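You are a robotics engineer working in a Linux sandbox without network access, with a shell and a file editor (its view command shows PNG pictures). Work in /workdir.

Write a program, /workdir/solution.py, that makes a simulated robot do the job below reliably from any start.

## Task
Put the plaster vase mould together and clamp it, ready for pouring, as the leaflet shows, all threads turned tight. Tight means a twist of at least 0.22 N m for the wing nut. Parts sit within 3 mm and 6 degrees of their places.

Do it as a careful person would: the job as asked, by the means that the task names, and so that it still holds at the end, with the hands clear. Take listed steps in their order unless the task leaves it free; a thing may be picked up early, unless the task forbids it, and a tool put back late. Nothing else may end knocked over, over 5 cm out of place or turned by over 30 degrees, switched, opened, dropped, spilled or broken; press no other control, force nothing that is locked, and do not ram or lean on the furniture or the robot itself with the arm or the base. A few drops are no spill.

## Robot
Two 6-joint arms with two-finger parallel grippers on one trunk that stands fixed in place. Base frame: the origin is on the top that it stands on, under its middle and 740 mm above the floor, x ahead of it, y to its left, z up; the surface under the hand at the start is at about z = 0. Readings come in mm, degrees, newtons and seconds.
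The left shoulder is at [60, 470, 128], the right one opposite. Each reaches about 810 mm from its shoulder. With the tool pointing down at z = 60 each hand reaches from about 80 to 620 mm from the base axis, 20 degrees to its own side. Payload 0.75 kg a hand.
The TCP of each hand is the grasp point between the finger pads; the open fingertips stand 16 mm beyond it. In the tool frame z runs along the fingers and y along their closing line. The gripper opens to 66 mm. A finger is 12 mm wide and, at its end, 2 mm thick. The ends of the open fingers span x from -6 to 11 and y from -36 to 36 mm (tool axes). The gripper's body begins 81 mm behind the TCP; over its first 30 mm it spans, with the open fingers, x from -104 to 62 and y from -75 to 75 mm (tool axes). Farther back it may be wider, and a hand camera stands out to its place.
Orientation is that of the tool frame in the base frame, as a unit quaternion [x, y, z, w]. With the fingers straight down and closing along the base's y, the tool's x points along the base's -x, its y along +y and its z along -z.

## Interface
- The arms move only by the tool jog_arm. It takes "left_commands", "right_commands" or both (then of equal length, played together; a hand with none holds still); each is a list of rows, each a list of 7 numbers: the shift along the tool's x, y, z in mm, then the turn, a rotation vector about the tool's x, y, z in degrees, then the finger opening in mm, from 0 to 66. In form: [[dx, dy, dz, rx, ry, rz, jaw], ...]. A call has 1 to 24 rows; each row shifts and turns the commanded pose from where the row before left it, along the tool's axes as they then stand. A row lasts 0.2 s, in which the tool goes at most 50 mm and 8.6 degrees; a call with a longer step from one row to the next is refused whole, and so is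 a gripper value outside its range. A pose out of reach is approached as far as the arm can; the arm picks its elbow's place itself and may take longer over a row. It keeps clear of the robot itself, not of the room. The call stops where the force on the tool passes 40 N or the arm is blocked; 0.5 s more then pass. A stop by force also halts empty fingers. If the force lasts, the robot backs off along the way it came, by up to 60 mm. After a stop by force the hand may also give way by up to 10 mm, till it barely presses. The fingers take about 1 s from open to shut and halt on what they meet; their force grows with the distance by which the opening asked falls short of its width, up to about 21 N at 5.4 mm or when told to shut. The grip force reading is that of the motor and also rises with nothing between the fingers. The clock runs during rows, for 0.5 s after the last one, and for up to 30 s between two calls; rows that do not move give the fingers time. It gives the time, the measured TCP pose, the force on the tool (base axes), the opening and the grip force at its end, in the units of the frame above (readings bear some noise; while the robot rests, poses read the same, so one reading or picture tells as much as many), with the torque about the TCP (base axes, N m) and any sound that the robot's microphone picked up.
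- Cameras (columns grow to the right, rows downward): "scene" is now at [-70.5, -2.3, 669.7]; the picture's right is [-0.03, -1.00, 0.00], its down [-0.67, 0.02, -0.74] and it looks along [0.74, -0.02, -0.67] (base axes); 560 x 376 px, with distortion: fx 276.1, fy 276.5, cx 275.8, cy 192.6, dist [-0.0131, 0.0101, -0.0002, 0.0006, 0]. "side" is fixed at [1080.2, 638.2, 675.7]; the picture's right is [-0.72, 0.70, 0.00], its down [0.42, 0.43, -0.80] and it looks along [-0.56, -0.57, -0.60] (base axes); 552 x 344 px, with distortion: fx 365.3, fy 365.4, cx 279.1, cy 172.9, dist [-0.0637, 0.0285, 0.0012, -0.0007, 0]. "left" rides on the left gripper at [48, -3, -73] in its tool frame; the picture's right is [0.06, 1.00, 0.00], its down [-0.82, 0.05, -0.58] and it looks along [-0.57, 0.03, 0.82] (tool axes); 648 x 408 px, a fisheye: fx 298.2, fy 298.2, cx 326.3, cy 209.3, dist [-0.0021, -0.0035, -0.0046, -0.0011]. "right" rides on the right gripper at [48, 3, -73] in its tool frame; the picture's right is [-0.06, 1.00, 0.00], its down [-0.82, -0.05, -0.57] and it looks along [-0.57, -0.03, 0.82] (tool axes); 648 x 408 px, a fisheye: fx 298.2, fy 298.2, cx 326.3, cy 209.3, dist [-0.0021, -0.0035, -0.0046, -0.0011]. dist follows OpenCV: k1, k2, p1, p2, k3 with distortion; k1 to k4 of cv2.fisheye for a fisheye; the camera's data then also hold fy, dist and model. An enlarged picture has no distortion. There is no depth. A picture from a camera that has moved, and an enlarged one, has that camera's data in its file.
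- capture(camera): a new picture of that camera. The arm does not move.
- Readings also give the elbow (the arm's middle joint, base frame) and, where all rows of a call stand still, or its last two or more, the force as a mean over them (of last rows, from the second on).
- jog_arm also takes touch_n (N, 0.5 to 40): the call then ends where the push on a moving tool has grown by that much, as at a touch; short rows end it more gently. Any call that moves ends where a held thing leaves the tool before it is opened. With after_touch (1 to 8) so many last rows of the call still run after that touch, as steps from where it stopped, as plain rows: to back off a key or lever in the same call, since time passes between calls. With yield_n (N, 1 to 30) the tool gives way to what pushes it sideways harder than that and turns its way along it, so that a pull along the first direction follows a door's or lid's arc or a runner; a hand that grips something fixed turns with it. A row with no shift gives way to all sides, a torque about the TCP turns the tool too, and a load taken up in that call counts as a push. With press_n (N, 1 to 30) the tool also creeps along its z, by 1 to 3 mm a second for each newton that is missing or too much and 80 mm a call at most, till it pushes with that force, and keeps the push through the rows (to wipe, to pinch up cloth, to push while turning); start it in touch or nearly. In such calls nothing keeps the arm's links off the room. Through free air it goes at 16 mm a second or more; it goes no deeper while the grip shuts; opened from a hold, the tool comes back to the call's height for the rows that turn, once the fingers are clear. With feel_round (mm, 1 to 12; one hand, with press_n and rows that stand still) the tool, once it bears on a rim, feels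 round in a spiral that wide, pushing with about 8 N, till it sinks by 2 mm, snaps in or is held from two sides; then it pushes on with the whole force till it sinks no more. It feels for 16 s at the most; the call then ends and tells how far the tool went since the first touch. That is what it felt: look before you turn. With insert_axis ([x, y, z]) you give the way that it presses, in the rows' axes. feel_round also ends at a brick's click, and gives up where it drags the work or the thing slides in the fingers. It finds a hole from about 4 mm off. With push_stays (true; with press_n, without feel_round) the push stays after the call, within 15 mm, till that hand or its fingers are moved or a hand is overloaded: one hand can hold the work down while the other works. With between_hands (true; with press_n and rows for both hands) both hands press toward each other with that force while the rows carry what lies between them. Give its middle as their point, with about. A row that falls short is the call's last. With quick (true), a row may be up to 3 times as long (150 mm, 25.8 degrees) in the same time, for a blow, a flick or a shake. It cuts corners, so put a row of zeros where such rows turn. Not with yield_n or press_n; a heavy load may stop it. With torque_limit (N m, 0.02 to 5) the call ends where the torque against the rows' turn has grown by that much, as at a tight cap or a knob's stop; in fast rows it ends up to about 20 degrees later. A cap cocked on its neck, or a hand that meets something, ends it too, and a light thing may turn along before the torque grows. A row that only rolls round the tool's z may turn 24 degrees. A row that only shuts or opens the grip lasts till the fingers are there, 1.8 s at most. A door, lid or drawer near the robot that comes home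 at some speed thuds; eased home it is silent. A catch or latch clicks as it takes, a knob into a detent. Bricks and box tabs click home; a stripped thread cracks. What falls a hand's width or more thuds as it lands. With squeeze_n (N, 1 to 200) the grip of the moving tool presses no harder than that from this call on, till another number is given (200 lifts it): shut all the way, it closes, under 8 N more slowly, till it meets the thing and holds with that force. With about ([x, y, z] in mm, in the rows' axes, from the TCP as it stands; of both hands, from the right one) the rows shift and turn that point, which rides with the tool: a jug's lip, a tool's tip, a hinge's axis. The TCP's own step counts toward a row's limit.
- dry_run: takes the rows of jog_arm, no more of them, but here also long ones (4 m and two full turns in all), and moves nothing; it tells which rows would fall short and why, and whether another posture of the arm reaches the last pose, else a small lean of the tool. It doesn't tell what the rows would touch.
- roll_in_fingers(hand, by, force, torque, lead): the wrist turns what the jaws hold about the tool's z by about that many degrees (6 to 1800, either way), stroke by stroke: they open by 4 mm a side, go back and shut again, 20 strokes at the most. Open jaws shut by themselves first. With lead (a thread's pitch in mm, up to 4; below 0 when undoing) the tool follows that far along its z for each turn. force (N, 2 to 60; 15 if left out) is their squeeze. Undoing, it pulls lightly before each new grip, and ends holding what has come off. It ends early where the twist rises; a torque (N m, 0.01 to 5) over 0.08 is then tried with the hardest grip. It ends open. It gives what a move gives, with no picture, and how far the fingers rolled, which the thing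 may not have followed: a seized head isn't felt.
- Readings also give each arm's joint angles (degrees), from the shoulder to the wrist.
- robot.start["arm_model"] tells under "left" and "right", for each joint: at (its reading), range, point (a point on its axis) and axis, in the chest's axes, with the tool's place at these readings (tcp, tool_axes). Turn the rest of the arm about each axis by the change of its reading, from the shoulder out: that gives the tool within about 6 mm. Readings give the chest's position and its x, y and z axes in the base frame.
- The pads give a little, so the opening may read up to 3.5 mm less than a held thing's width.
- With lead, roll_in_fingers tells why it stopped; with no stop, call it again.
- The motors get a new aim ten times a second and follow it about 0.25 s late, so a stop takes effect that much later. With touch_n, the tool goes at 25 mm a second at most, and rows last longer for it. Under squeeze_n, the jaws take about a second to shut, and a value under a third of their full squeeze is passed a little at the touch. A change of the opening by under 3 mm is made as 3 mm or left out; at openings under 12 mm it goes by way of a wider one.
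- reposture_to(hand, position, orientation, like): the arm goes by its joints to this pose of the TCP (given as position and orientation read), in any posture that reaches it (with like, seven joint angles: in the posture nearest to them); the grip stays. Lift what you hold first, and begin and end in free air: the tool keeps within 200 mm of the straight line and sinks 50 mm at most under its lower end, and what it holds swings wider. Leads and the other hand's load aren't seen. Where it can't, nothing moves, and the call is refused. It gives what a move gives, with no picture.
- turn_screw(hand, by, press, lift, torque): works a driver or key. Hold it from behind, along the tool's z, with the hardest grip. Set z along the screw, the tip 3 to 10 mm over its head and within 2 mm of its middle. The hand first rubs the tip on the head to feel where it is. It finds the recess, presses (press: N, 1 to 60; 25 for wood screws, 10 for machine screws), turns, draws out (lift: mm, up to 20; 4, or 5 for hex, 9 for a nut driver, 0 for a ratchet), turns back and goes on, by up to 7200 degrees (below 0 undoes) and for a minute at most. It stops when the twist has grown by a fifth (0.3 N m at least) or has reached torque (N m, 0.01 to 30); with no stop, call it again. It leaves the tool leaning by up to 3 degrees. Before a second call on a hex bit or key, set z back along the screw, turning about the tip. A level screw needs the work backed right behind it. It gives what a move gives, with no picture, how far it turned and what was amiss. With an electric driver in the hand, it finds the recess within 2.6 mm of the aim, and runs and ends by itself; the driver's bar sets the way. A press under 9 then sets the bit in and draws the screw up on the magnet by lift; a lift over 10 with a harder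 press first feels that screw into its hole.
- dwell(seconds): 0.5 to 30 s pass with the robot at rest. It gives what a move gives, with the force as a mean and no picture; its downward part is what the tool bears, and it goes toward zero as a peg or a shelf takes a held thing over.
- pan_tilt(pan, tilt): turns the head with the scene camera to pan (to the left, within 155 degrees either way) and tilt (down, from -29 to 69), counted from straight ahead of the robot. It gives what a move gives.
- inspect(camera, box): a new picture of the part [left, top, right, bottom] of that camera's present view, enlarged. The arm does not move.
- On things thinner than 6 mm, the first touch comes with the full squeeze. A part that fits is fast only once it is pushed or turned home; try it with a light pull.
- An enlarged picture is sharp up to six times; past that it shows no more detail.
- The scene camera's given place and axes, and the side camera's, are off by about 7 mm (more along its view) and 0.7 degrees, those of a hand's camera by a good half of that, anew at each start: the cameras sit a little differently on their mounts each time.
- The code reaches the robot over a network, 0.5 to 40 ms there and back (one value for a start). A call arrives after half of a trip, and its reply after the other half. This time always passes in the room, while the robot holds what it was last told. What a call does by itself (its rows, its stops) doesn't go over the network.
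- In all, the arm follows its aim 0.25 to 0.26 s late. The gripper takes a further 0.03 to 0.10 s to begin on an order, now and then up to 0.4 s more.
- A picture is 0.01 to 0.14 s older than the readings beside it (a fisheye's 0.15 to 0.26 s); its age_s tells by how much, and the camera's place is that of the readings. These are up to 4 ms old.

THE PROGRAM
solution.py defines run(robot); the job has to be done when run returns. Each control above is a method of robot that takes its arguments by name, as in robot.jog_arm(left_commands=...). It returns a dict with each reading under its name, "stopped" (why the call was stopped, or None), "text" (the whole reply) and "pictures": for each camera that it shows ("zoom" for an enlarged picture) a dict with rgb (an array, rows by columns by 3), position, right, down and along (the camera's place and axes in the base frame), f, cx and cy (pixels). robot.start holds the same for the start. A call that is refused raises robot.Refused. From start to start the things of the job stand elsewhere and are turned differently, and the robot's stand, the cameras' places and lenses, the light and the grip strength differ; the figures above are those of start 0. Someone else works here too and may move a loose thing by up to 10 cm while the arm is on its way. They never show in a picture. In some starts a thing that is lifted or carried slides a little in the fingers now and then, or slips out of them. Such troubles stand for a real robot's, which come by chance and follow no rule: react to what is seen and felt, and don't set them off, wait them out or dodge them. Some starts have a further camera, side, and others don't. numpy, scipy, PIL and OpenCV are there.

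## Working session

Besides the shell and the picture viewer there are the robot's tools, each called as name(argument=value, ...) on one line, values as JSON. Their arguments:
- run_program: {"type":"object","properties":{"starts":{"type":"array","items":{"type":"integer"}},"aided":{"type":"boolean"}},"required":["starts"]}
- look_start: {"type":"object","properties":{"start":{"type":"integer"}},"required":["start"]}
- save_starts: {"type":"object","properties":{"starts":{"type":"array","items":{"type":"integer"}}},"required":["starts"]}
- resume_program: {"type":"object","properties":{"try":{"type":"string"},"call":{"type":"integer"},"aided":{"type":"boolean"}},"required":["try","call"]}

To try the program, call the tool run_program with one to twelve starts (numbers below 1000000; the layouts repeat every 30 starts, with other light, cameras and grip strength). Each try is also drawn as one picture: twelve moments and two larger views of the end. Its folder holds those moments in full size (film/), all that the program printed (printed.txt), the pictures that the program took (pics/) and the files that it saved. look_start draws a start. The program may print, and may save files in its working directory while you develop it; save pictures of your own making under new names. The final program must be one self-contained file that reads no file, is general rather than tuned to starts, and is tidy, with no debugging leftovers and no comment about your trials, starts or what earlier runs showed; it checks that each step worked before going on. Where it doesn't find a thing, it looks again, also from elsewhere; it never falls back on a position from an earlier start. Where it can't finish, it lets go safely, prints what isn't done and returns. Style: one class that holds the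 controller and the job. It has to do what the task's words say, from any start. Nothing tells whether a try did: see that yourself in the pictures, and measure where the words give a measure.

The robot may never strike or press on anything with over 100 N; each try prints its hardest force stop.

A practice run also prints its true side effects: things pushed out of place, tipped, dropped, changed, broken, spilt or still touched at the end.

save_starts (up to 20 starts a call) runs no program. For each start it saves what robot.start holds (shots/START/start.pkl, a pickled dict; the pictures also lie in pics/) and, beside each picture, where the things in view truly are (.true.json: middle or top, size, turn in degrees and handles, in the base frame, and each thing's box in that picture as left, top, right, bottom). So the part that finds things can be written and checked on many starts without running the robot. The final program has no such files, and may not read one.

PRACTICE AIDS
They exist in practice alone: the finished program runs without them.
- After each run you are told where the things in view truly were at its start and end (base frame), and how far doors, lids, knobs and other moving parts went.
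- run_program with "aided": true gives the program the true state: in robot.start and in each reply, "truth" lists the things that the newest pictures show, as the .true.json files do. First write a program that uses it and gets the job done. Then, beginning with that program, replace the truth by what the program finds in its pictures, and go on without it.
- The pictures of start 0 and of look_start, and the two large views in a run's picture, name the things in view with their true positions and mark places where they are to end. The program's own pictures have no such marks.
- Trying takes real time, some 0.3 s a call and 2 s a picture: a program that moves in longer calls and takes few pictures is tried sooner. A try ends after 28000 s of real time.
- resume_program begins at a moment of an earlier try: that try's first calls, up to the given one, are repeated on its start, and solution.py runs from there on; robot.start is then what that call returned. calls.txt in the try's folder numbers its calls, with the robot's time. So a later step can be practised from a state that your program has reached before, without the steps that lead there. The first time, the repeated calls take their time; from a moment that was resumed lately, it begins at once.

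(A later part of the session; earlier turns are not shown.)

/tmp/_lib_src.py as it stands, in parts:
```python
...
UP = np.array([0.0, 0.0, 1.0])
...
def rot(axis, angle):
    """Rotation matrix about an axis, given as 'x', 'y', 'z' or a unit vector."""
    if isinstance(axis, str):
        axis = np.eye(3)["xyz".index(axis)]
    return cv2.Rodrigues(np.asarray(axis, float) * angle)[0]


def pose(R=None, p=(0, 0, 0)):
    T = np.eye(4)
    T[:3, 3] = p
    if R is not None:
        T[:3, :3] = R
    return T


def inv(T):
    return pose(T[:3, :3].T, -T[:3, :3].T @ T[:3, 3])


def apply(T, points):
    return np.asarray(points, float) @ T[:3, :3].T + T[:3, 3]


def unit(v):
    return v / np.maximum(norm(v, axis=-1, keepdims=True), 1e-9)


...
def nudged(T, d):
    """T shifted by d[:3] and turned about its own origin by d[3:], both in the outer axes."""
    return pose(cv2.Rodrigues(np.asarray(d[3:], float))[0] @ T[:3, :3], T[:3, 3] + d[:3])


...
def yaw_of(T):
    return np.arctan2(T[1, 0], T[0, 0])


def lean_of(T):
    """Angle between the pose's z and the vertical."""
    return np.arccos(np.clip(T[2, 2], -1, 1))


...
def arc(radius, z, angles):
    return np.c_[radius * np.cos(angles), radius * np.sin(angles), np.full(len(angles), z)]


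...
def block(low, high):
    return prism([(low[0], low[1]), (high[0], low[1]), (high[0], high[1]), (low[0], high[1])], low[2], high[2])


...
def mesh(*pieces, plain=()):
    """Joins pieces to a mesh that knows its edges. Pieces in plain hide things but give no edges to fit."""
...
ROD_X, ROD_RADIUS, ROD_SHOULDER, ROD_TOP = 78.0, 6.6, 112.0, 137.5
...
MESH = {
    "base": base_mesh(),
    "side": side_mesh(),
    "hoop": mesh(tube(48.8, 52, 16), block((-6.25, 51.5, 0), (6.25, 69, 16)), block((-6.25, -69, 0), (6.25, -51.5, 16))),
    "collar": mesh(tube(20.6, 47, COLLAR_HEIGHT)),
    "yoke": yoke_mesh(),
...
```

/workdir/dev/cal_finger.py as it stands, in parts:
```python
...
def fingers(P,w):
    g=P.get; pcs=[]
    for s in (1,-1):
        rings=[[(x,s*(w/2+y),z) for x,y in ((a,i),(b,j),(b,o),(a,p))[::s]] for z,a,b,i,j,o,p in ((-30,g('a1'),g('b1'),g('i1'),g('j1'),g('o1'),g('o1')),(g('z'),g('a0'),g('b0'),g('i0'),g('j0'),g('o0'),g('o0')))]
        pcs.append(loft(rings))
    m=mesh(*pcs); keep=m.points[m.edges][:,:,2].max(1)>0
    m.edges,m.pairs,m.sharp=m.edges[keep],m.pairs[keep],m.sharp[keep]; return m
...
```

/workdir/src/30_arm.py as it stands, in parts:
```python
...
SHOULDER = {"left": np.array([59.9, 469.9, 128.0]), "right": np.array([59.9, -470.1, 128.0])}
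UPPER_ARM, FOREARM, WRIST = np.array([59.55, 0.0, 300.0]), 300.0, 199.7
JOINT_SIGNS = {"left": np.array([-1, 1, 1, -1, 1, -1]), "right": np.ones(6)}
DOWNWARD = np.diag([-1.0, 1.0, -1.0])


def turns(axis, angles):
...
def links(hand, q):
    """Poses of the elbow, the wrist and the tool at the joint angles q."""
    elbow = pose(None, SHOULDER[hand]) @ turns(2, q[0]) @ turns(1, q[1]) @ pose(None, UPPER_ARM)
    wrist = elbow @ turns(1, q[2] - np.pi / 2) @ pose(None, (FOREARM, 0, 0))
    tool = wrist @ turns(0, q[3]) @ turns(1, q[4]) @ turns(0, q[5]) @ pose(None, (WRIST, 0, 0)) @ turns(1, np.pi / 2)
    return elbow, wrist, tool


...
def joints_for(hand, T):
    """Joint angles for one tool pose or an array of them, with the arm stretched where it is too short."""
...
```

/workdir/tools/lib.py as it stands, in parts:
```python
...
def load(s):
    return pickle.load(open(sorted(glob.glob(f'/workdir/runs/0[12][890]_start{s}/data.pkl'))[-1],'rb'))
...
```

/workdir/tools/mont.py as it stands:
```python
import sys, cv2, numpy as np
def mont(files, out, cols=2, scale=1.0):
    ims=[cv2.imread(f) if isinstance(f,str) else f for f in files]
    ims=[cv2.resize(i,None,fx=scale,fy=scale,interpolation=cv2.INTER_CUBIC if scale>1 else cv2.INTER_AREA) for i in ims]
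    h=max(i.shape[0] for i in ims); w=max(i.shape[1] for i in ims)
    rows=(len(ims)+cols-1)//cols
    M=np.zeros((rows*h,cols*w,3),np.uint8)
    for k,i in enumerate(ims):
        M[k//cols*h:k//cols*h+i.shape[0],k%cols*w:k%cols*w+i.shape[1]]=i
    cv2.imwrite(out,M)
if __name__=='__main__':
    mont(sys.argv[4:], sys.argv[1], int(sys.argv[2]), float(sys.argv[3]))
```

```bash
cd /workdir && cat dev/test_find.py dev/t4.py tools/lib.py
```

```text
import sys,time; sys.path.insert(0,'/workdir/tools')
from lib import *
def survey(v):
    v.grey=np.median(v.rgb[patch(v,(330,-280,11),(580,280,12))>0],0)
    r=wide_fit(v,'board',[yawed(0,(455,y,0)) for y in range(-150,151,50)],(20,20,12,.02,.02,.03)); T=r.pose
    A=np.eye(6); A[:3,3:]=np.cross(np.eye(3),T[:3,3]-v.pose[:3,3]).T
    P=np.diag(np.array([7,7,7,.012,.012,.012])**2); H=A[2:5]
    d=offset(yawed(yaw_of(T),(*T[:2,3],0)),T)[2:5]
    x=P@H.T@np.linalg.solve(H@P@H.T+np.diag([.3,.0005,.0005])**2,d)
    C=nudged(v.pose,x); T=C@inv(v.pose)@T; v.pose=C; board=yawed(yaw_of(T),(*T[:2,3],0))
    l=wide_fit(v,'leaflet',[yawed(rad(a),(x,y,0)) for a in (-3,0,3) for x in range(140,201,10) for y in range(-180,181,60)],(10,20,.5,.002,.002,.03))
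    things=[('leaflet',l.pose),('fittings',board)]
    for k,n in COUNT.items():
        things+=[(k,T) for T in search(v,k,n,board,[(MESH[a],b) for a,b in things if not (a=='fittings' and k in('yoke','funnel'))])]
    return board,things,r.score,l.score
if __name__=='__main__':
  out={}
  for s in map(int,sys.argv[1:]) if sys.argv[1:] else range(30):
    D=load(s); t0=time.time(); v=view_of(stitched(D['pics'])); tr=true_things(D['start'])
    board,things,sb,sl=survey(v); dt=time.time()-t0
    c,yw,_=tr['board'][0]; C=yawed(yw-np.pi/2,(*c[:2],0))@inv(board)
    Tb=[T for k,T in things if k=='base']
    if Tb: 
        C=yawed(wrapped(tr['base'][0][1]-yaw_of(Tb[0]),np.pi))@inv(pose(None,Tb[0][:3,3]*[1,1,0])); C=shifted(C,tr['base'][0][0]*[1,1,0])
    msg=[]
    for k in [*COUNT,'leaflet']:
        F=[C@T for a,T in things if a==k]
        for c,yw,ti in tr[k]:
            mid=lambda T:(lambda p:(p.min(0)+p.max(0))/2)(apply(T,MESH[k].points))
            if k=='leaflet': c=c+[19,0,0]
            if not F: msg.append(f'MISS {k}'); continue
            T=min(F,key=lambda T:norm(mid(T)-c)); e=norm(mid(T)-c); ey=np.degrees(wrapped(yaw_of(T)-yw,rad(PERIOD.get(k,90) or .01))) if k!='collar' and not(k=='side' and ti) else 0; et=np.degrees(lean_of(T)-ti)
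            if e>30: msg.append(f'MISS {k} {c}')
            elif e>(10 if k=='leaflet' else 7) or abs(ey)>8 or abs(et)>10: msg.append(f'{k} {(mid(T)-c).round()} y{ey:.0f} t{et:.0f}')
    print(s,f'{sb:.2f} {sl:.2f} {dt:.0f}s',(board[:2,3]-tr['board'][0][0][:2]).round(),'z',Tb and Tb[0][2,3].round(1),'; '.join(msg),flush=True)
    out[s]=(board,things); cv2.imwrite(f'/tmp/find{s}.png',draw(v,[(MESH['board'],board)]+[(MESH[k],T) for k,T in things]))
    pickle.dump((v.pose,board,things),open(f'/tmp/found{s}.pkl','wb'))
import pickle
def run(robot):
    cmd={}
    for h in HANDS:
        cmd[h]=tool_at(h,read_joints(robot.start,h))
        r=robot.reposture_to(hand=h,position=[float(x) for x in cmd[h][:3,3]],orientation=[float(x) for x in Rotation.from_matrix(cmd[h][:3,:3]).as_quat()])
    sg={'left':1,'right':-1}
    q={h:joints_for(h,pointing(h,np.array([300,640*sg[h],230.]))) for h in HANDS}
    q0={h:joints_for(h,cmd[h]) for h in q}; n=max(2,int(max(np.abs(q[h]-q0[h]).max() for h in q)/.08)+2)
    rows={h:[] for h in q}
    for h in q:
        for i in range(1,n+1):
            T=tool_at(h,q0[h]+(q[h]-q0[h])*i/n); d=inv(cmd[h])@T; rows[h].append([*map(float,d[:3,3]),*map(float,np.degrees(rotvec(d[:3,:3]))),40]); cmd[h]=T
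    for i in range(0,n,24): r=robot.jog_arm(**{h+'_commands':rows[h][i:i+24] for h in q})
    r=robot.pan_tilt(pan=0,tilt=52); read={k:v for k,v in r.items() if k not in('pictures','truth')}
    r=robot.capture(camera='scene'); whole=r['pictures']['scene']; truth=r['truth']
    v=view_of(whole); px=project(v,np.array([[x,y,z] for x in (170,680) for y in (-570,560) for z in (0,90)])); lo,hi=np.maximum(px.min(0),0),np.minimum(px.max(0),v.size)
    pics=[]
    for y in np.linspace(lo[1],hi[1]-94,int(np.ceil((hi[1]-lo[1]-6)/88))):
        for x in np.linspace(lo[0],hi[0]-140,int(np.ceil((hi[0]-lo[0]-6)/134))):
            r=robot.inspect(camera='scene',box=[int(x),int(y),int(x)+140,int(y)+94]); pics.append(r['pictures']['zoom'])
    hands={h:robot.inspect(camera=h,box=[150,130,502,352])['pictures']['zoom'] for h in HANDS}
    pickle.dump(dict(whole=whole,pics=pics,truth=truth,read=read,hands=hands,start=robot.start['truth']),open('data.pkl','wb'))
import glob, pickle, sys, json, os
sys.path.insert(0,'/workdir/tools')
from mont import mont
_src=''.join(open(f).read() for f in sorted(glob.glob('/workdir/src/*.py')))
open('/tmp/_lib_src.py','w').write(_src)
exec(compile(_src,'/tmp/_lib_src.py','exec'))
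np.set_printoptions(precision=2, suppress=True, linewidth=200)
def draw(view, items, img=None, scale=1, others=()):
    im=cv2.resize(np.clip(view.rgb,0,255).astype(np.uint8)[...,::-1].copy(),None,fx=scale,fy=scale,interpolation=cv2.INTER_CUBIC) if img is None else img
    for k,(b,T) in enumerate(items):
        e=edge_points(view,b,T,others,500)
        for p,o in zip(project(view,apply(T,e.points)),e.outline):
            cv2.circle(im,tuple(int(round(((x+.5)*scale-.5)*16)) for x in p),12,(0,255,0) if o else (255,0,255),-1,cv2.LINE_AA,4)
    return im
def calib(make, P, names, obs, iters=8, spread=(30,30,30,.2,.2,.2), span=4, verbose=True):
    "joint fit of shape parameters and a pose per observation; obs: list of [view, T]"
    for it in range(iters):
        m=make(P); dm=[]
        for n in names:
            Q=dict(P); Q[n]+=0.05; dm.append((make(Q).points-m.points)/0.05)
        N=len(names); H=np.zeros((N+6*len(obs),)*2); g=np.zeros(len(H)); sc=[]
        for k,o in enumerate(obs):
            v,T=o[:2]
            e=edge_points(v,m,T,(),900); px,nr=edge_frames(v,T,e); gap,w=nearest_steps(v,px,nr,span)
            J=pixel_motion(v,T,e.points,nr); ed=m.edges[e.edge]
            S=np.stack([np.sum(((d[ed[:,0]]*(1-e.part)+d[ed[:,1]]*e.part)@T[:3,:3].T)*J[:,:3],1) for d in dm],1)
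            sc.append(np.mean(np.sqrt(w)*np.exp(-(gap/1.5)**2)))
            w=w/(1+(gap/(span/2.5))**2)**2
            A=np.c_[S,J]; ix=np.r_[np.arange(N),N+6*k+np.arange(6)]
            H[np.ix_(ix,ix)]+=A.T@(A*w[:,None]); g[ix]+=A.T@(w*gap)
        H+=np.diag(np.r_[np.ones(N)*3,np.tile(1/np.array(spread)**2,len(obs))])
        d=np.linalg.solve(H,g)
        for n,x in zip(names,d): P[n]+=x
        for k,o in enumerate(obs): o[1]=nudged(o[1],d[N+6*k:N+6*k+6])
    if verbose: print({n:round(float(P[n]),2) for n in names}, np.round(sc,2))
    return P
def rectify(view,T,u0,u1,v0,v1,s=6,grid=10):
    "picture of the plane z=0 of frame T"
    u,v=np.meshgrid(np.arange(u0,u1,1/s),np.arange(v1,v0,-1/s))
    im=np.clip(sample(view.rgb,project(view,apply(T,np.dstack([u,v,0*u])))),0,255).astype(np.uint8)[...,::-1].copy()
    for x in np.arange(np.ceil(u0/grid)*grid,u1,grid):
        for y in np.arange(np.ceil(v0/grid)*grid,v1,grid):
            cv2.drawMarker(im,(int((x-u0)*s),int((v1-y)*s)),(0,0,255) if x==0 or y==0 else (255,0,0),0,5,1)
    return im
def load(s):
    return pickle.load(open(sorted(glob.glob(f'/workdir/runs/0[12][890]_start{s}/data.pkl'))[-1],'rb'))
def bgr(v): return np.clip(v.rgb,0,255).astype(np.uint8)[...,::-1].copy()
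def true_things(truth):
    "kind -> list of (centre, yaw, tilt)"
    out={}
    for t in truth: out.setdefault(t['name'].split()[-1],[]).append((np.array(t['centre'],float),rad(t['yaw']),rad(t.get('tilt') or 0)))
    return out
def centred(m,R,c): 
    p=m.points@R.T; return pose(R,np.array(c)-(p.min(0)+p.max(0))/2)
```

View /workdir/start0/pics/000_scene.png

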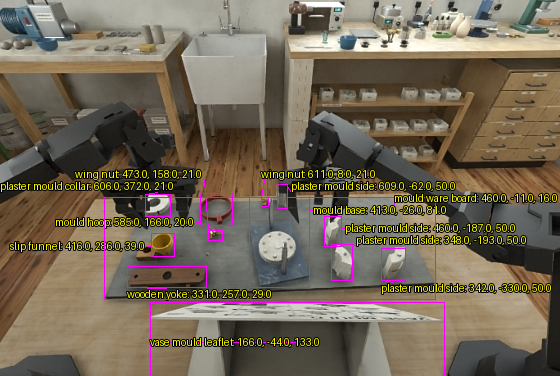

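```bash
cd /workdir && ls . runs | head -120 | tr '\n' ' '; cat tools/lay.py tools/mont.py tools/tf.sh; ls /tmp/found*.pkl | wc -l; cat dev/kin.py | head -60; nproc
```

```text
.: dev pics runs shots solution.py src start0 tools view  runs: 002_start1 004_start0 005_start0 006_start0 007_start0 008_start0 009_start0 009_start15 009_start3 010_start3 010_start9 011_start3 012_start3 013_start6 014_start0 014_start3 015_start0 015_start3 016_start15 016_start3 017_start0 017_start13 017_start23 017_start6 018_start0 018_start1 018_start10 018_start11 018_start2 018_start3 018_start4 018_start5 018_start6 018_start7 018_start8 018_start9 019_start12 019_start13 019_start14 019_start15 019_start16 019_start17 019_start18 019_start19 019_start20 020_start21 020_start22 020_start23 020_start24 020_start25 020_start26 020_start27 020_start28 020_start29 import json,glob,pickle
import numpy as np, cv2
for s in range(30):
    th={}
    st=pickle.load(open(f'shots/{s}/start.pkl','rb'))
    t=json.load(open(f'shots/{s}/pics/000_scene.true.json'))['things']
    print(s, list(st['pictures']), st['head pan, tilt'], st['pictures']['scene']['position'], st['left_position'], st['right_position'])
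    print('   ', '; '.join(f"{x['name'].split()[-1]} {x['centre'][0]:.0f},{x['centre'][1]:.0f},{x['centre'][2]:.0f} y{x['yaw']:.0f}" + (f" t{x['tilt']}" if x['tilt'] else '') for x in t))
    if s<30: print('   ', sorted(set((x['name'].split()[-1],tuple(x['size'])) for x in t)))
import sys, cv2, numpy as np
def mont(files, out, cols=2, scale=1.0):
    ims=[cv2.imread(f) if isinstance(f,str) else f for f in files]
    ims=[cv2.resize(i,None,fx=scale,fy=scale,interpolation=cv2.INTER_CUBIC if scale>1 else cv2.INTER_AREA) for i in ims]
    h=max(i.shape[0] for i in ims); w=max(i.shape[1] for i in ims)
    rows=(len(ims)+cols-1)//cols
    M=np.zeros((rows*h,cols*w,3),np.uint8)
    for k,i in enumerate(ims):
        M[k//cols*h:k//cols*h+i.shape[0],k%cols*w:k%cols*w+i.shape[1]]=i
    cv2.imwrite(out,M)
if __name__=='__main__':
    mont(sys.argv[4:], sys.argv[1], int(sys.argv[2]), float(sys.argv[3]))
export OMP_NUM_THREADS=1 OPENBLAS_NUM_THREADS=1; python3 dev/test_find.py $(seq 0 14) > /tmp/o1 2>&1 & python3 dev/test_find.py $(seq 15 29) > /tmp/o2 2>&1; wait; cat /tmp/o1 /tmp/o2 | cut -c1-170
30
import numpy as np, cv2, pickle
from scipy.spatial.transform import Rotation as Rot
np.set_printoptions(precision=2, suppress=True, linewidth=200)
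def rx(a):
    c, s = np.cos(a), np.sin(a); return np.array([[1,0,0],[0,c,-s],[0,s,c]])
def ry(a):
    c, s = np.cos(a), np.sin(a); return np.array([[c,0,s],[0,1,0],[-s,0,c]])
def rz(a):
    c, s = np.cos(a), np.sin(a); return np.array([[c,-s,0],[s,c,0],[0,0,1]])
def pose(R=None, p=(0,0,0)):
    T=np.eye(4); T[:3,3]=p
    if R is not None: T[:3,:3]=R
    return T
def inv(T):
    return pose(T[:3,:3].T, -T[:3,:3].T@T[:3,3])
DOWN=np.diag([-1.,1,-1])
SIGN={'left':np.array([-1,1,1,-1,1,-1.]),'right':np.ones(6)}
SH={'left':np.array([59.9,469.9,128.]),'right':np.array([59.9,-470.1,128.])}
UP=np.array([59.55,0,300.]); FORE=300.; HAND=199.7
def fk(h,q,full=False):
    "q: six joint angles, rad, right-arm sign convention"
    R1=rz(q[0]); R2=R1@ry(q[1]); e=SH[h]+R2@UP
    R3=R2@ry(q[2]-np.pi/2); w=e+R3[:,0]*FORE
    R4=R3@rx(q[3]); R5=R4@ry(q[4]); R6=R5@rx(q[5])
    T=pose(R6@ry(np.pi/2), w+R6[:,0]*HAND)
    if full: return T,[SH[h],SH[h],e,w,w,w],[R1[:,2],R1[:,1],R1[:,1],R3[:,0],R4[:,1],R5[:,0]]
    return T
def ik(h,T,near=None):
    w=T[:3,3]-T[:3,2]*HAND-SH[h]
    q0=np.arctan2(w[1],w[0]); r=np.hypot(w[0],w[1]); d=np.linalg.norm(w); L=np.linalg.norm(UP)
    if d>L+FORE-1e-3 or d<60: return None
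    a=np.arccos((L*L+d*d-FORE**2)/(2*L*d)); b=np.arccos((L*L+FORE**2-d*d)/(2*L*FORE))
    off=np.arctan2(UP[0],UP[2])
    q1=np.arctan2(r,w[2])-a-off; q2=np.pi-b+off
    M=(rz(q0)@ry(q1+q2-np.pi/2)).T@T[:3,:3]@ry(-np.pi/2)
    q4=np.arccos(np.clip(M[0,0],-1,1)); q3=np.arctan2(M[1,0],-M[2,0]); q5=np.arctan2(M[0,1],M[0,2])
    q=np.array([q0,q1,q2,q3,q4,q5])
    if near is not None: q[5]+=2*np.pi*np.round((near[5]-q[5])/(2*np.pi))
    return q
def readq(r,h):
    return np.radians(np.delete(np.array(r[h+'_joint angles']),2))*SIGN[h]
def readT(r,h):
    return pose(Rot.from_quat(r[h+'_orientation']).as_matrix(), r[h+'_position'])
def rows_between(A,B,jaw,step=25,turn=6,n=None):
    rv=Rot.from_matrix(A[:3,:3].T@B[:3,:3]).as_rotvec()
    n=n or max(1,int(np.ceil(max(np.linalg.norm(B[:3,3]-A[:3,3])/step,np.degrees(np.linalg.norm(rv))/turn))))
    rows=[];P=A
    for i in range(1,n+1):
        Q=pose(A[:3,:3]@Rot.from_rotvec(rv*i/n).as_matrix(),A[:3,3]+(B[:3,3]-A[:3,3])*i/n)
        D=inv(P)@Q; rows.append([*map(float,D[:3,3]),*map(float,Rot.from_matrix(D[:3,:3]).as_rotvec(degrees=True)),jaw]); P=Q
    return rows
def jac(h,q):
    T,P,A=fk(h,q,True)
    return np.array([np.r_[np.cross(a,T[:3,3]-p),a] for p,a in zip(P,A)]).T
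def torq(r,h):
    q=ik(h,readT(r,h),readq(r,h)); J=jac(h,q)
    return J[:3].T@np.array(r.get(h+'_mean force',r[h+'_wrist_force']))/1000+J[3:].T@np.array(r[h+'_moment'])
2
```

```bash
cd /workdir && ls view | head -50 | tr '\n' ' '; cat > tools/lay2.py <<'E'
import sys; sys.path.insert(0,'/workdir/tools')
from lib import *
for s in range(30):
    cam,board,things=pickle.load(open(f'/tmp/found{s}.pkl','rb'))
    print(s,' '.join(f"{k[:2]}({T[0,3]:.0f},{T[1,3]:.0f};{np.degrees(yaw_of(T)):.0f}"+(f"/{np.degrees(lean_of(T)):.0f})" if lean_of(T)>.15 else ")") for k,T in things if k not in('leaflet','fittings')))
E
python3 tools/lay2.py | head -12; mkdir -p found && cp /tmp/found*.pkl found/; python3 -c "
import cv2
a=cv2.imread('/tmp/find3.png'); print(a.shape); cv2.imwrite('view/a.png',cv2.resize(a,None,fx=1100/a.shape[1],fy=1100/a.shape[1],interpolation=cv2.INTER_AREA))"
```

```text
a.png b.png base.png nut.png rest.png side.png side0.png side1.png 0 ba(405,-23;11) fu(405,289;0) ho(575,171;107) yo(321,261;91) co(598,379;1) si(360,-305;-137) si(442,-215;72) si(328,-158;-70) si(568,-40;-31) nu(473,168;-58/91) nu(604,2;-175/92)
1 ba(426,-89;18) fu(410,277;-1) ho(538,221;97) yo(334,247;90) co(587,381;0) si(363,-274;129) si(601,-444;127) si(564,-314;91) si(496,-427;176) nu(319,49;-149/91) nu(491,412;-70/84)
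2 ba(418,-74;90) fu(401,208;-3) ho(521,127;90) yo(322,197;91) co(557,317;4) si(566,-158;-116) si(361,-374;15) si(557,-396;60) si(573,-473;81) nu(289,-21;19/88) nu(397,106;90)
3 ba(432,-23;91) fu(416,321;1) ho(579,182;139) yo(334,247;91) co(529,381;0) si(313,-229;55) si(410,-382;-98) si(351,-113;159) si(479,-189;-166) nu(408,232;90) nu(644,41;-62/79)
4 ba(425,-18;28) fu(413,365;-2) ho(461,221;170) yo(329,290;91) co(603,388;2) si(504,-409;68) si(582,-313;92) si(443,-314;179) si(648,-8;-163) nu(277,373;-67/123) nu(613,122;-86/91)
5 ba(420,-20;-6) fu(435,294;-2) ho(610,199;30) yo(334,296;91) co(563,434;1) si(328,-229;-136) si(371,-340;-83) si(371,-311;33) si(616,-26;-155) nu(456,181;2/91) nu(353,461;34/80)
6 ba(551,-183;87) fu(412,316;2) ho(524,142;22) yo(331,239;92) co(590,344;-2) si(430,72;-137) si(340,-274;35) si(599,-17;126) si(530,-356;179) nu(311,81;-174/87) nu(452,408;-42/78)
7 ba(413,12;75) fu(426,402;-4) ho(569,251;86) yo(343,327;91) co(616,446;3) si(346,-221;-56) si(497,-145;-110) si(457,-306;-36) si(383,-298;-72) nu(414,169;-173/91) nu(641,29;132/87)
8 ba(419,-30;158) fu(414,368;-3) ho(544,190;46) yo(331,293;91) co(532,361;0) si(331,-379;16) si(470,-344;-72) si(544,-123;-7) si(522,-192;-85) nu(600,327;73/90) nu(441,459;73/84)
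9 ba(433,-44;90) fu(422,301;0) ho(537,156;90) yo(339,228;90) co(558,348;-1) si(267,-336;124/90) si(337,-185;179) si(471,-370;61) si(564,-66;-35) nu(323,55;-163/93) nu(626,61;-48/91)
10 ba(421,2;163) fu(413,378;-5) ho(517,221;76) yo(329,305;90) co(590,373;-0) si(450,-130;-109) si(601,-79;173) si(580,58;-80) si(506,-286;16) nu(341,116;136/89) nu(409,277;-74/91)
11 ba(595,31;90) fu(456,379;4) ho(533,257;90) yo(335,328;90) co(590,411;1) si(353,-322;120) si(419,-341;18) si(565,-180;173) si(657,-269;-178) nu(324,152;165/89) nu(424,488;-110/86)
(641, 2068, 3)
```

View /workdir/view/a.png

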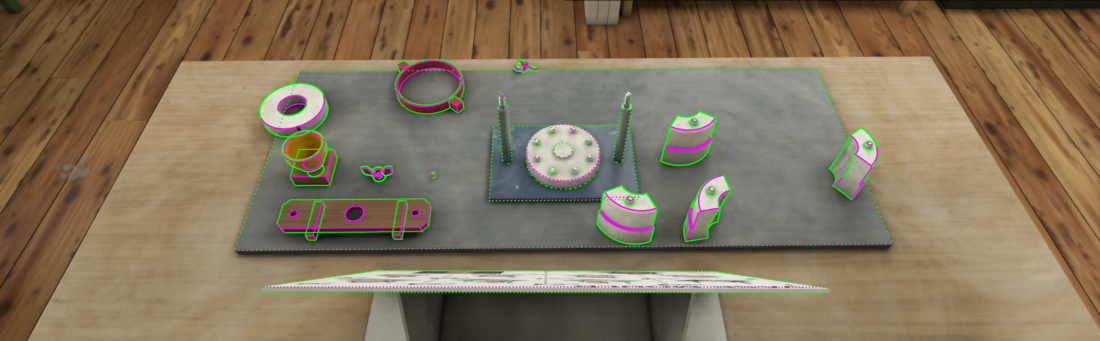

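```bash
cd /workdir && python3 - <<'E'
import re
p='src/30_arm.py'; s=open(p).read().rstrip('\n')+'\n'
s=s.replace("DOWNWARD = np.diag([-1.0, 1.0, -1.0])\n","""DOWNWARD = np.diag([-1.0, 1.0, -1.0])
JOINT_LOW, JOINT_HIGH, FULL_SPAN = rad([-170, -95, 8, -168, 16, -170]), rad([170, 68, 170, 168, 123, 170]), 596.0
""")
s+='''

def true_links(arm, q):
    """Where the elbow, the wrist and the tool of a calibrated arm truly are when its joints read q."""
    return [arm.stand @ T for T in links(arm.hand, (q + arm.zeros).T)]


def true_joints(arm, T):
    return joints_for(arm.hand, inv(arm.stand) @ T) - arm.zeros


def span_of(arm, T):
    """Distance from the shoulder to the wrist."""
    return norm(T[..., :3, 3] - WRIST * T[..., :3, 2] - apply(arm.stand, SHOULDER[arm.hand]), axis=-1)


def within_reach(arm, T):
    """A tool pose, leant about its own point as far as the arm's length asks."""
    out = T[:3, 3] - apply(arm.stand, SHOULDER[arm.hand])
    most = np.arccos(np.clip((out @ out + WRIST ** 2 - FULL_SPAN ** 2) / (2 * norm(out) * WRIST), -1, 1))
    excess = np.arccos(np.clip(T[:3, 2] @ unit(out), -1, 1)) - most
    return nudged(T, np.r_[0, 0, 0, unit(np.cross(T[:3, 2], out)) * max(excess, 0)])


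def backed(T, distance):
    """A tool pose drawn back along its fingers."""
    return T @ pose(None, (0, 0, -distance))


def sag(hand, q):
    """How far the soft joints come to rest from their command under the arm's weight."""
    _, wrist, tool = (norm(T[:2, 3] - SHOULDER[hand][:2]) for T in links(hand, q))
    return rad([0, 0.1 + 0.002 * tool, 0.5, 0, 0.002 * (tool - wrist), 0])
'''
open(p,'w').write(s)
E
cat > src/50_room.py <<'E'


# ---------------------------------------------------------------- room to move

CELL, MAP_CORNER, MAP_SIZE = 2.0, np.array([0.0, -800.0]), np.array([420, 800])
# A finger's sections: z, its range in x, and its inner and outer face from the half opening.
FINGER = np.array([(-78, -24, 24, 3, 23), (-48, -28, 28, 3, 22), (-30, -18, 18, 3, 22.5), (16, -2, 9.5, 0, 2.2)])
HAND_BLOCKS = [block((-24, -78, -104), (24, 78, -77)), block((20, -14, -97), (62, 14, -72)),
               block((-122, -32, -150), (-40, 32, -95)), block((-50, -32, -230), (45, 32, -104))]


def cloud(body, pitch):
    """Points all over a body's faces."""
    parts = []
    for corners in body.points[body.faces]:
        lengths = norm(corners - corners[[1, 2, 0]], axis=1)
        a, b, tip = np.roll(corners, -lengths.argmin(), axis=0)
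        across, along = (np.linspace(0, 1, int(length / pitch) + 2)[:, None] for length in (lengths.min(), lengths.max()))
        parts.append((tip + along[:, None] * (a + across * (b - a) - tip)).reshape(-1, 3))
    points = np.vstack(parts)
    return points[np.unique(np.round(points / pitch) @ (1e8, 1e4, 1), return_index=True)[1]]


def finger_section(z):
    return [np.interp(z, FINGER[:, 0], column) for column in FINGER.T[1:]]


def finger_points(depths):
    """Points round both shut fingers, and the way in which each moves as they open."""
    points = np.array([(x, s * y, z, 0, s / 2, 0) for z in depths for low, high, inner, outer in [finger_section(z)]
                       for x in np.linspace(low, high, 4) for y in (inner, outer) for s in (1, -1)])
    return points[:, :3], points[:, 3:]


CLOUD = {kind: cloud(body, 1.3) for kind, body in MESH.items()}
SPARSE = {kind: cloud(body, 8) for kind, body in MESH.items()}
TIPS, KNUCKLES = finger_points(np.arange(16, -30, -4)), finger_points(range(-32, -79, -11))
PALM = cloud(mesh(*HAND_BLOCKS), 14)


def cells(points):
    return tuple(np.moveaxis(np.clip((points[..., :2] - MAP_CORNER) / CELL, 0, MAP_SIZE - 1).astype(int), -1, 0))


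def terrain(things):
    """Height maps of the table with things on it; each is widened by the margin (mm) that is its key."""
    heights = np.zeros(MAP_SIZE, np.float32)
    for thing in things:
        points = apply(thing.pose, CLOUD[thing.kind])
        np.maximum.at(heights, cells(points), points[:, 2].astype(np.float32))
    ground = {0: heights}
    for k in range(1, 19):
        heights = cv2.dilate(heights, cv2.getStructuringElement(cv2.MORPH_RECT if k % 3 == 2 else cv2.MORPH_CROSS, (3, 3)))
        if k in (1, 2, 4, 8, 18):
            ground[2 * k] = heights
    return ground


def spread_over(poses, points):
    """Points (one set, or a set for each pose) as each of the poses places them."""
    return points @ np.swapaxes(poses[..., :3, :3], -1, -2) + poses[..., None, :3, 3]


def crowding(ground, points, *levels):
    """The cost of each set of points: that of the dearest level (margin, headroom, cost) which it breaks."""
    where = cells(points)
    return np.max([np.where((points[..., 2] < ground[margin][where] + headroom).any(-1), cost, 0)
                   for margin, headroom, cost in levels], axis=0)


def arm_crowding(arm, q, opening, ground):
    """The cost of coming close to things, for an array of postures; infinite where the arm would touch."""
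    elbow, wrist, tool = true_links(arm, q)
    shoulder, part = apply(arm.stand, SHOULDER[arm.hand]), np.linspace(0.2, 1, 9)[:, None]
    elbow, wrist = elbow[:, None, :3, 3], wrist[:, None, :3, 3]
    limbs = np.concatenate([shoulder + part * (elbow - shoulder), elbow + part * (wrist - elbow)], axis=1)
    opening = np.reshape(opening, (-1, 1, 1))
    tips, knuckles = (spread_over(tool, points + opening * ways) for points, ways in (TIPS, KNUCKLES))
    body = np.concatenate([knuckles, spread_over(tool, PALM)], axis=1)
    return (crowding(ground, tips, (0, 0.5, np.inf), (2, 0.5, 2.0), (4, 0.5, 0.8), (8, 0, 0.3))
            + crowding(ground, body, (4, 3, np.inf), (8, 7, 1.5), (16, 12, 0.5))
            + crowding(ground, limbs, (36, 30, np.inf), (36, 60, 1.0)))


def strain(arm, tools):
    """How awkward an array of tool poses is for an arm; infinite where it can't take them."""
    span, lean = span_of(arm, tools), np.arccos(np.clip(-tools[..., 2, 2], -1, 1))
    cost = np.full(span.shape, np.inf)
    near = (span < FULL_SPAN) & (span > 190) & (lean < rad(75))
    q = true_joints(arm, tools[near])
    slack = np.minimum(q - JOINT_LOW, JOINT_HIGH - q).min(-1)
    cost[near] = (np.where(slack < 0, np.inf, np.clip(1 - slack / 0.15, 0, 1)) + (lean[near] / rad(40)) ** 2
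                  + np.maximum(span[near] - 565, 0) ** 2 / 900)
    return cost
E
cat > src/52_grips.py <<'E'


# ---------------------------------------------------------------- grips

def pinch(point, axis, reach, cost, depth=6.0, gap=8.0, seats=True):
    """A place to take a thing: across what lies within reach of a point along an axis, so deep behind the fingertips."""
    return Record(point=np.array(point, float), axis=np.array(axis, float), reach=reach, cost=cost, depth=depth, gap=gap, seats=seats)


def radial(degrees, radius=1.0, z=0.0):
    return arc(radius, z, rad([degrees]))[0]


def in_wing(degrees):
    return radial(degrees)[[0, 2, 1]]


PINCHES = {
    "base": [pinch((x, 0, 96), radial(a), 9, 0) for x in (-ROD_X, ROD_X) for a in range(0, 180, 15)],
    "side": [pinch(radial(a, 35, 62), radial(a), 16, (a / 30) ** 2, 7, 6) for a in (-30, -15, 0, 15, 30)]
    + [pinch((35, 0, 73.5), radial(a), 7, 8, 2.5, seats=False) for a in range(0, 180, 30)],
    "hoop": [pinch((0, y, 9), (1, 0, 0), 8, 0) for y in (-62, 62)]
    + [pinch(radial(a, 50.4, 9), radial(a), 4, 1, seats=False) for a in range(0, 360, 15) if abs(a % 180 - 90) > 20],
    "collar": [pinch(radial(a, 34, 10), radial(a), 15, 0, 7, 6) for a in range(0, 360, 15)],
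    "yoke": [pinch((x, 0, 7), (0, 1, 0), 25, abs(x) / 20, 4) for x in (-35, 0, 35)],
    "funnel": [pinch((0, 0, 47), radial(a), 30, 0.5, 5) for a in range(0, 180, 15)]
    + [pinch(radial(a, 25.5, 48), radial(a), 4, 1) for a in range(0, 360, 20)],
    "nut": [pinch((0, 0, 17), in_wing(0), 25, 0, 4.5, 7), pinch((0, 0, 5.5), in_wing(90), 7, 1.5, 4, seats=False),
            pinch((0, 0, 6), (0, 1, 0), 10, 1, 3, seats=False)]
    + [pinch((s * x, 0, z), in_wing(-s * a), reach, 2, 4, 6, seats=False)
       for s in (1, -1) for x, z, a, reach in ((0, 14.3, 18, 25), (14.5, 13, 49, 9), (15.8, 14.8, 67, 9))],
}


def grips_of(kind):
    """All ways to take a thing: the tool's poses in its frame, with widths, openings and costs."""
    found = []
    for place in PINCHES[kind]:
        away = CLOUD[kind] - place.point
        along = away @ place.axis
        ends = along[(norm(np.cross(away, place.axis), axis=1) < 4) & (np.abs(along) < place.reach)]
        middle, width = place.point + place.axis * (ends.max() + ends.min()) / 2, np.ptp(ends)
        opening = min(width + 2 * place.gap, 66)
        first = unit(np.cross(place.axis, (0, 1, 0) if abs(place.axis[2]) > 1e-3 else UP))
        for angle in range(0, 360, 15):
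            ahead = rot(place.axis, rad(angle)) @ first
            for closing in (place.axis, -place.axis):
                tool = pose(np.c_[np.cross(closing, ahead), closing, ahead], middle) @ pose(None, (-3, 0, place.depth - 16))
                x, y, z = apply(inv(tool), CLOUD[kind]).T
                low, high, inner, outer = finger_section(z)
                swept = (z < 16.5) & (x > low) & (x < high) & (np.abs(y) < opening / 2 + outer + 2)
                early = np.max(np.abs(y[swept]) - inner[swept], initial=0) - width / 2
                if early < 3.5 and not np.any((z < -66) & (np.abs(x) < 65)):
                    seats = place.seats and (kind != "nut" or ahead[2] < -0.99)
                    found.append((tool, width, opening, place.cost + max(early, 0) ** 2 / 8, seats))
    return Record(**dict(zip(("tool", "width", "opening", "cost", "seats"), map(np.array, zip(*found)))))


GRIPS = {kind: grips_of(kind) for kind in PINCHES}
E
cat > dev/g.py <<'E'
import sys,time; t0=time.time(); sys.path.insert(0,'/workdir/tools')
from lib import *
print(time.time()-t0, np.__version__, {k:len(v) for k,v in CLOUD.items()}, len(PALM))
for k,g in GRIPS.items():
    print(k,len(g.tool),np.unique(g.width.round()),g.seats.sum())
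g=GRIPS['side']
for T,w,c in zip(g.tool,g.width,g.cost):
    if w>15 and T[:3,1]@[1,0,0]>0 and T[2,2]<0.1 and T[1,1]>-.01: print(round(np.degrees(np.arctan2(T[1,1],T[0,1]))),T[:3,2],round(c,1),end='; ')
print()
g=GRIPS['nut']
import collections
print(collections.Counter((round(np.degrees(np.arctan2(T[2,1],T[0,1])))%180,round(w)) for T,w in zip(g.tool,g.width)))
E
OMP_NUM_THREADS=1 python3 dev/g.py
```

```text
3.4089207649230957 2.3.5 {'base': 49408, 'side': 9684, 'hoop': 8902, 'collar': 11428, 'yoke': 12558, 'nut': 1140, 'funnel': 8704, 'board': 164985, 'fittings': 8236, 'leaflet': 169297} 482
base 544 [13.] 544
side 118 [12. 13. 14. 25. 26.] 106
hoop 422 [ 3.  4. 12.] 52
collar 204 [27.] 204
yoke 104 [44.] 104
funnel 716 [ 3. 54.] 716
nut 348 [11. 13. 15. 17. 41.] 2
0 [ 0.   -0.26 -0.97] 0.5; 0 [ 0. -0. -1.] 0.2; 0 [ 0.    0.26 -0.97] 1.3; 15 [ 0.26 -0.97  0.  ] 0.6; 15 [ 0.25 -0.93 -0.26] 0.6; 15 [ 0.22 -0.84 -0.5 ] 0.6; 15 [ 0.18 -0.68 -0.71] 0.6; 15 [ 0.13 -0.48 -0.87] 0.7; 15 [ 0.07 -0.25 -0.97] 0.7; 15 [ 0. -0. -1.] 0.4; 15 [-0.07  0.25 -0.97] 1.1; 30 [ 0.5  -0.87  0.  ] 1.1; 30 [ 0.48 -0.84 -0.26] 1.2; 30 [ 0.43 -0.75 -0.5 ] 1.1; 30 [ 0.35 -0.61 -0.71] 1.0; 30 [ 0.25 -0.43 -0.87] 1.0; 30 [ 0.13 -0.22 -0.97] 1.0; 30 [ 0. -0. -1.] 1.2; 30 [-0.13  0.22 -0.97] 2.2; 
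Counter({(0, 41): 48, (0, 17): 48, (162, 41): 48, (18, 41): 48, (113, 15): 38, (67, 15): 38, (131, 13): 34, (49, 13): 34, (90, 11): 12})
```

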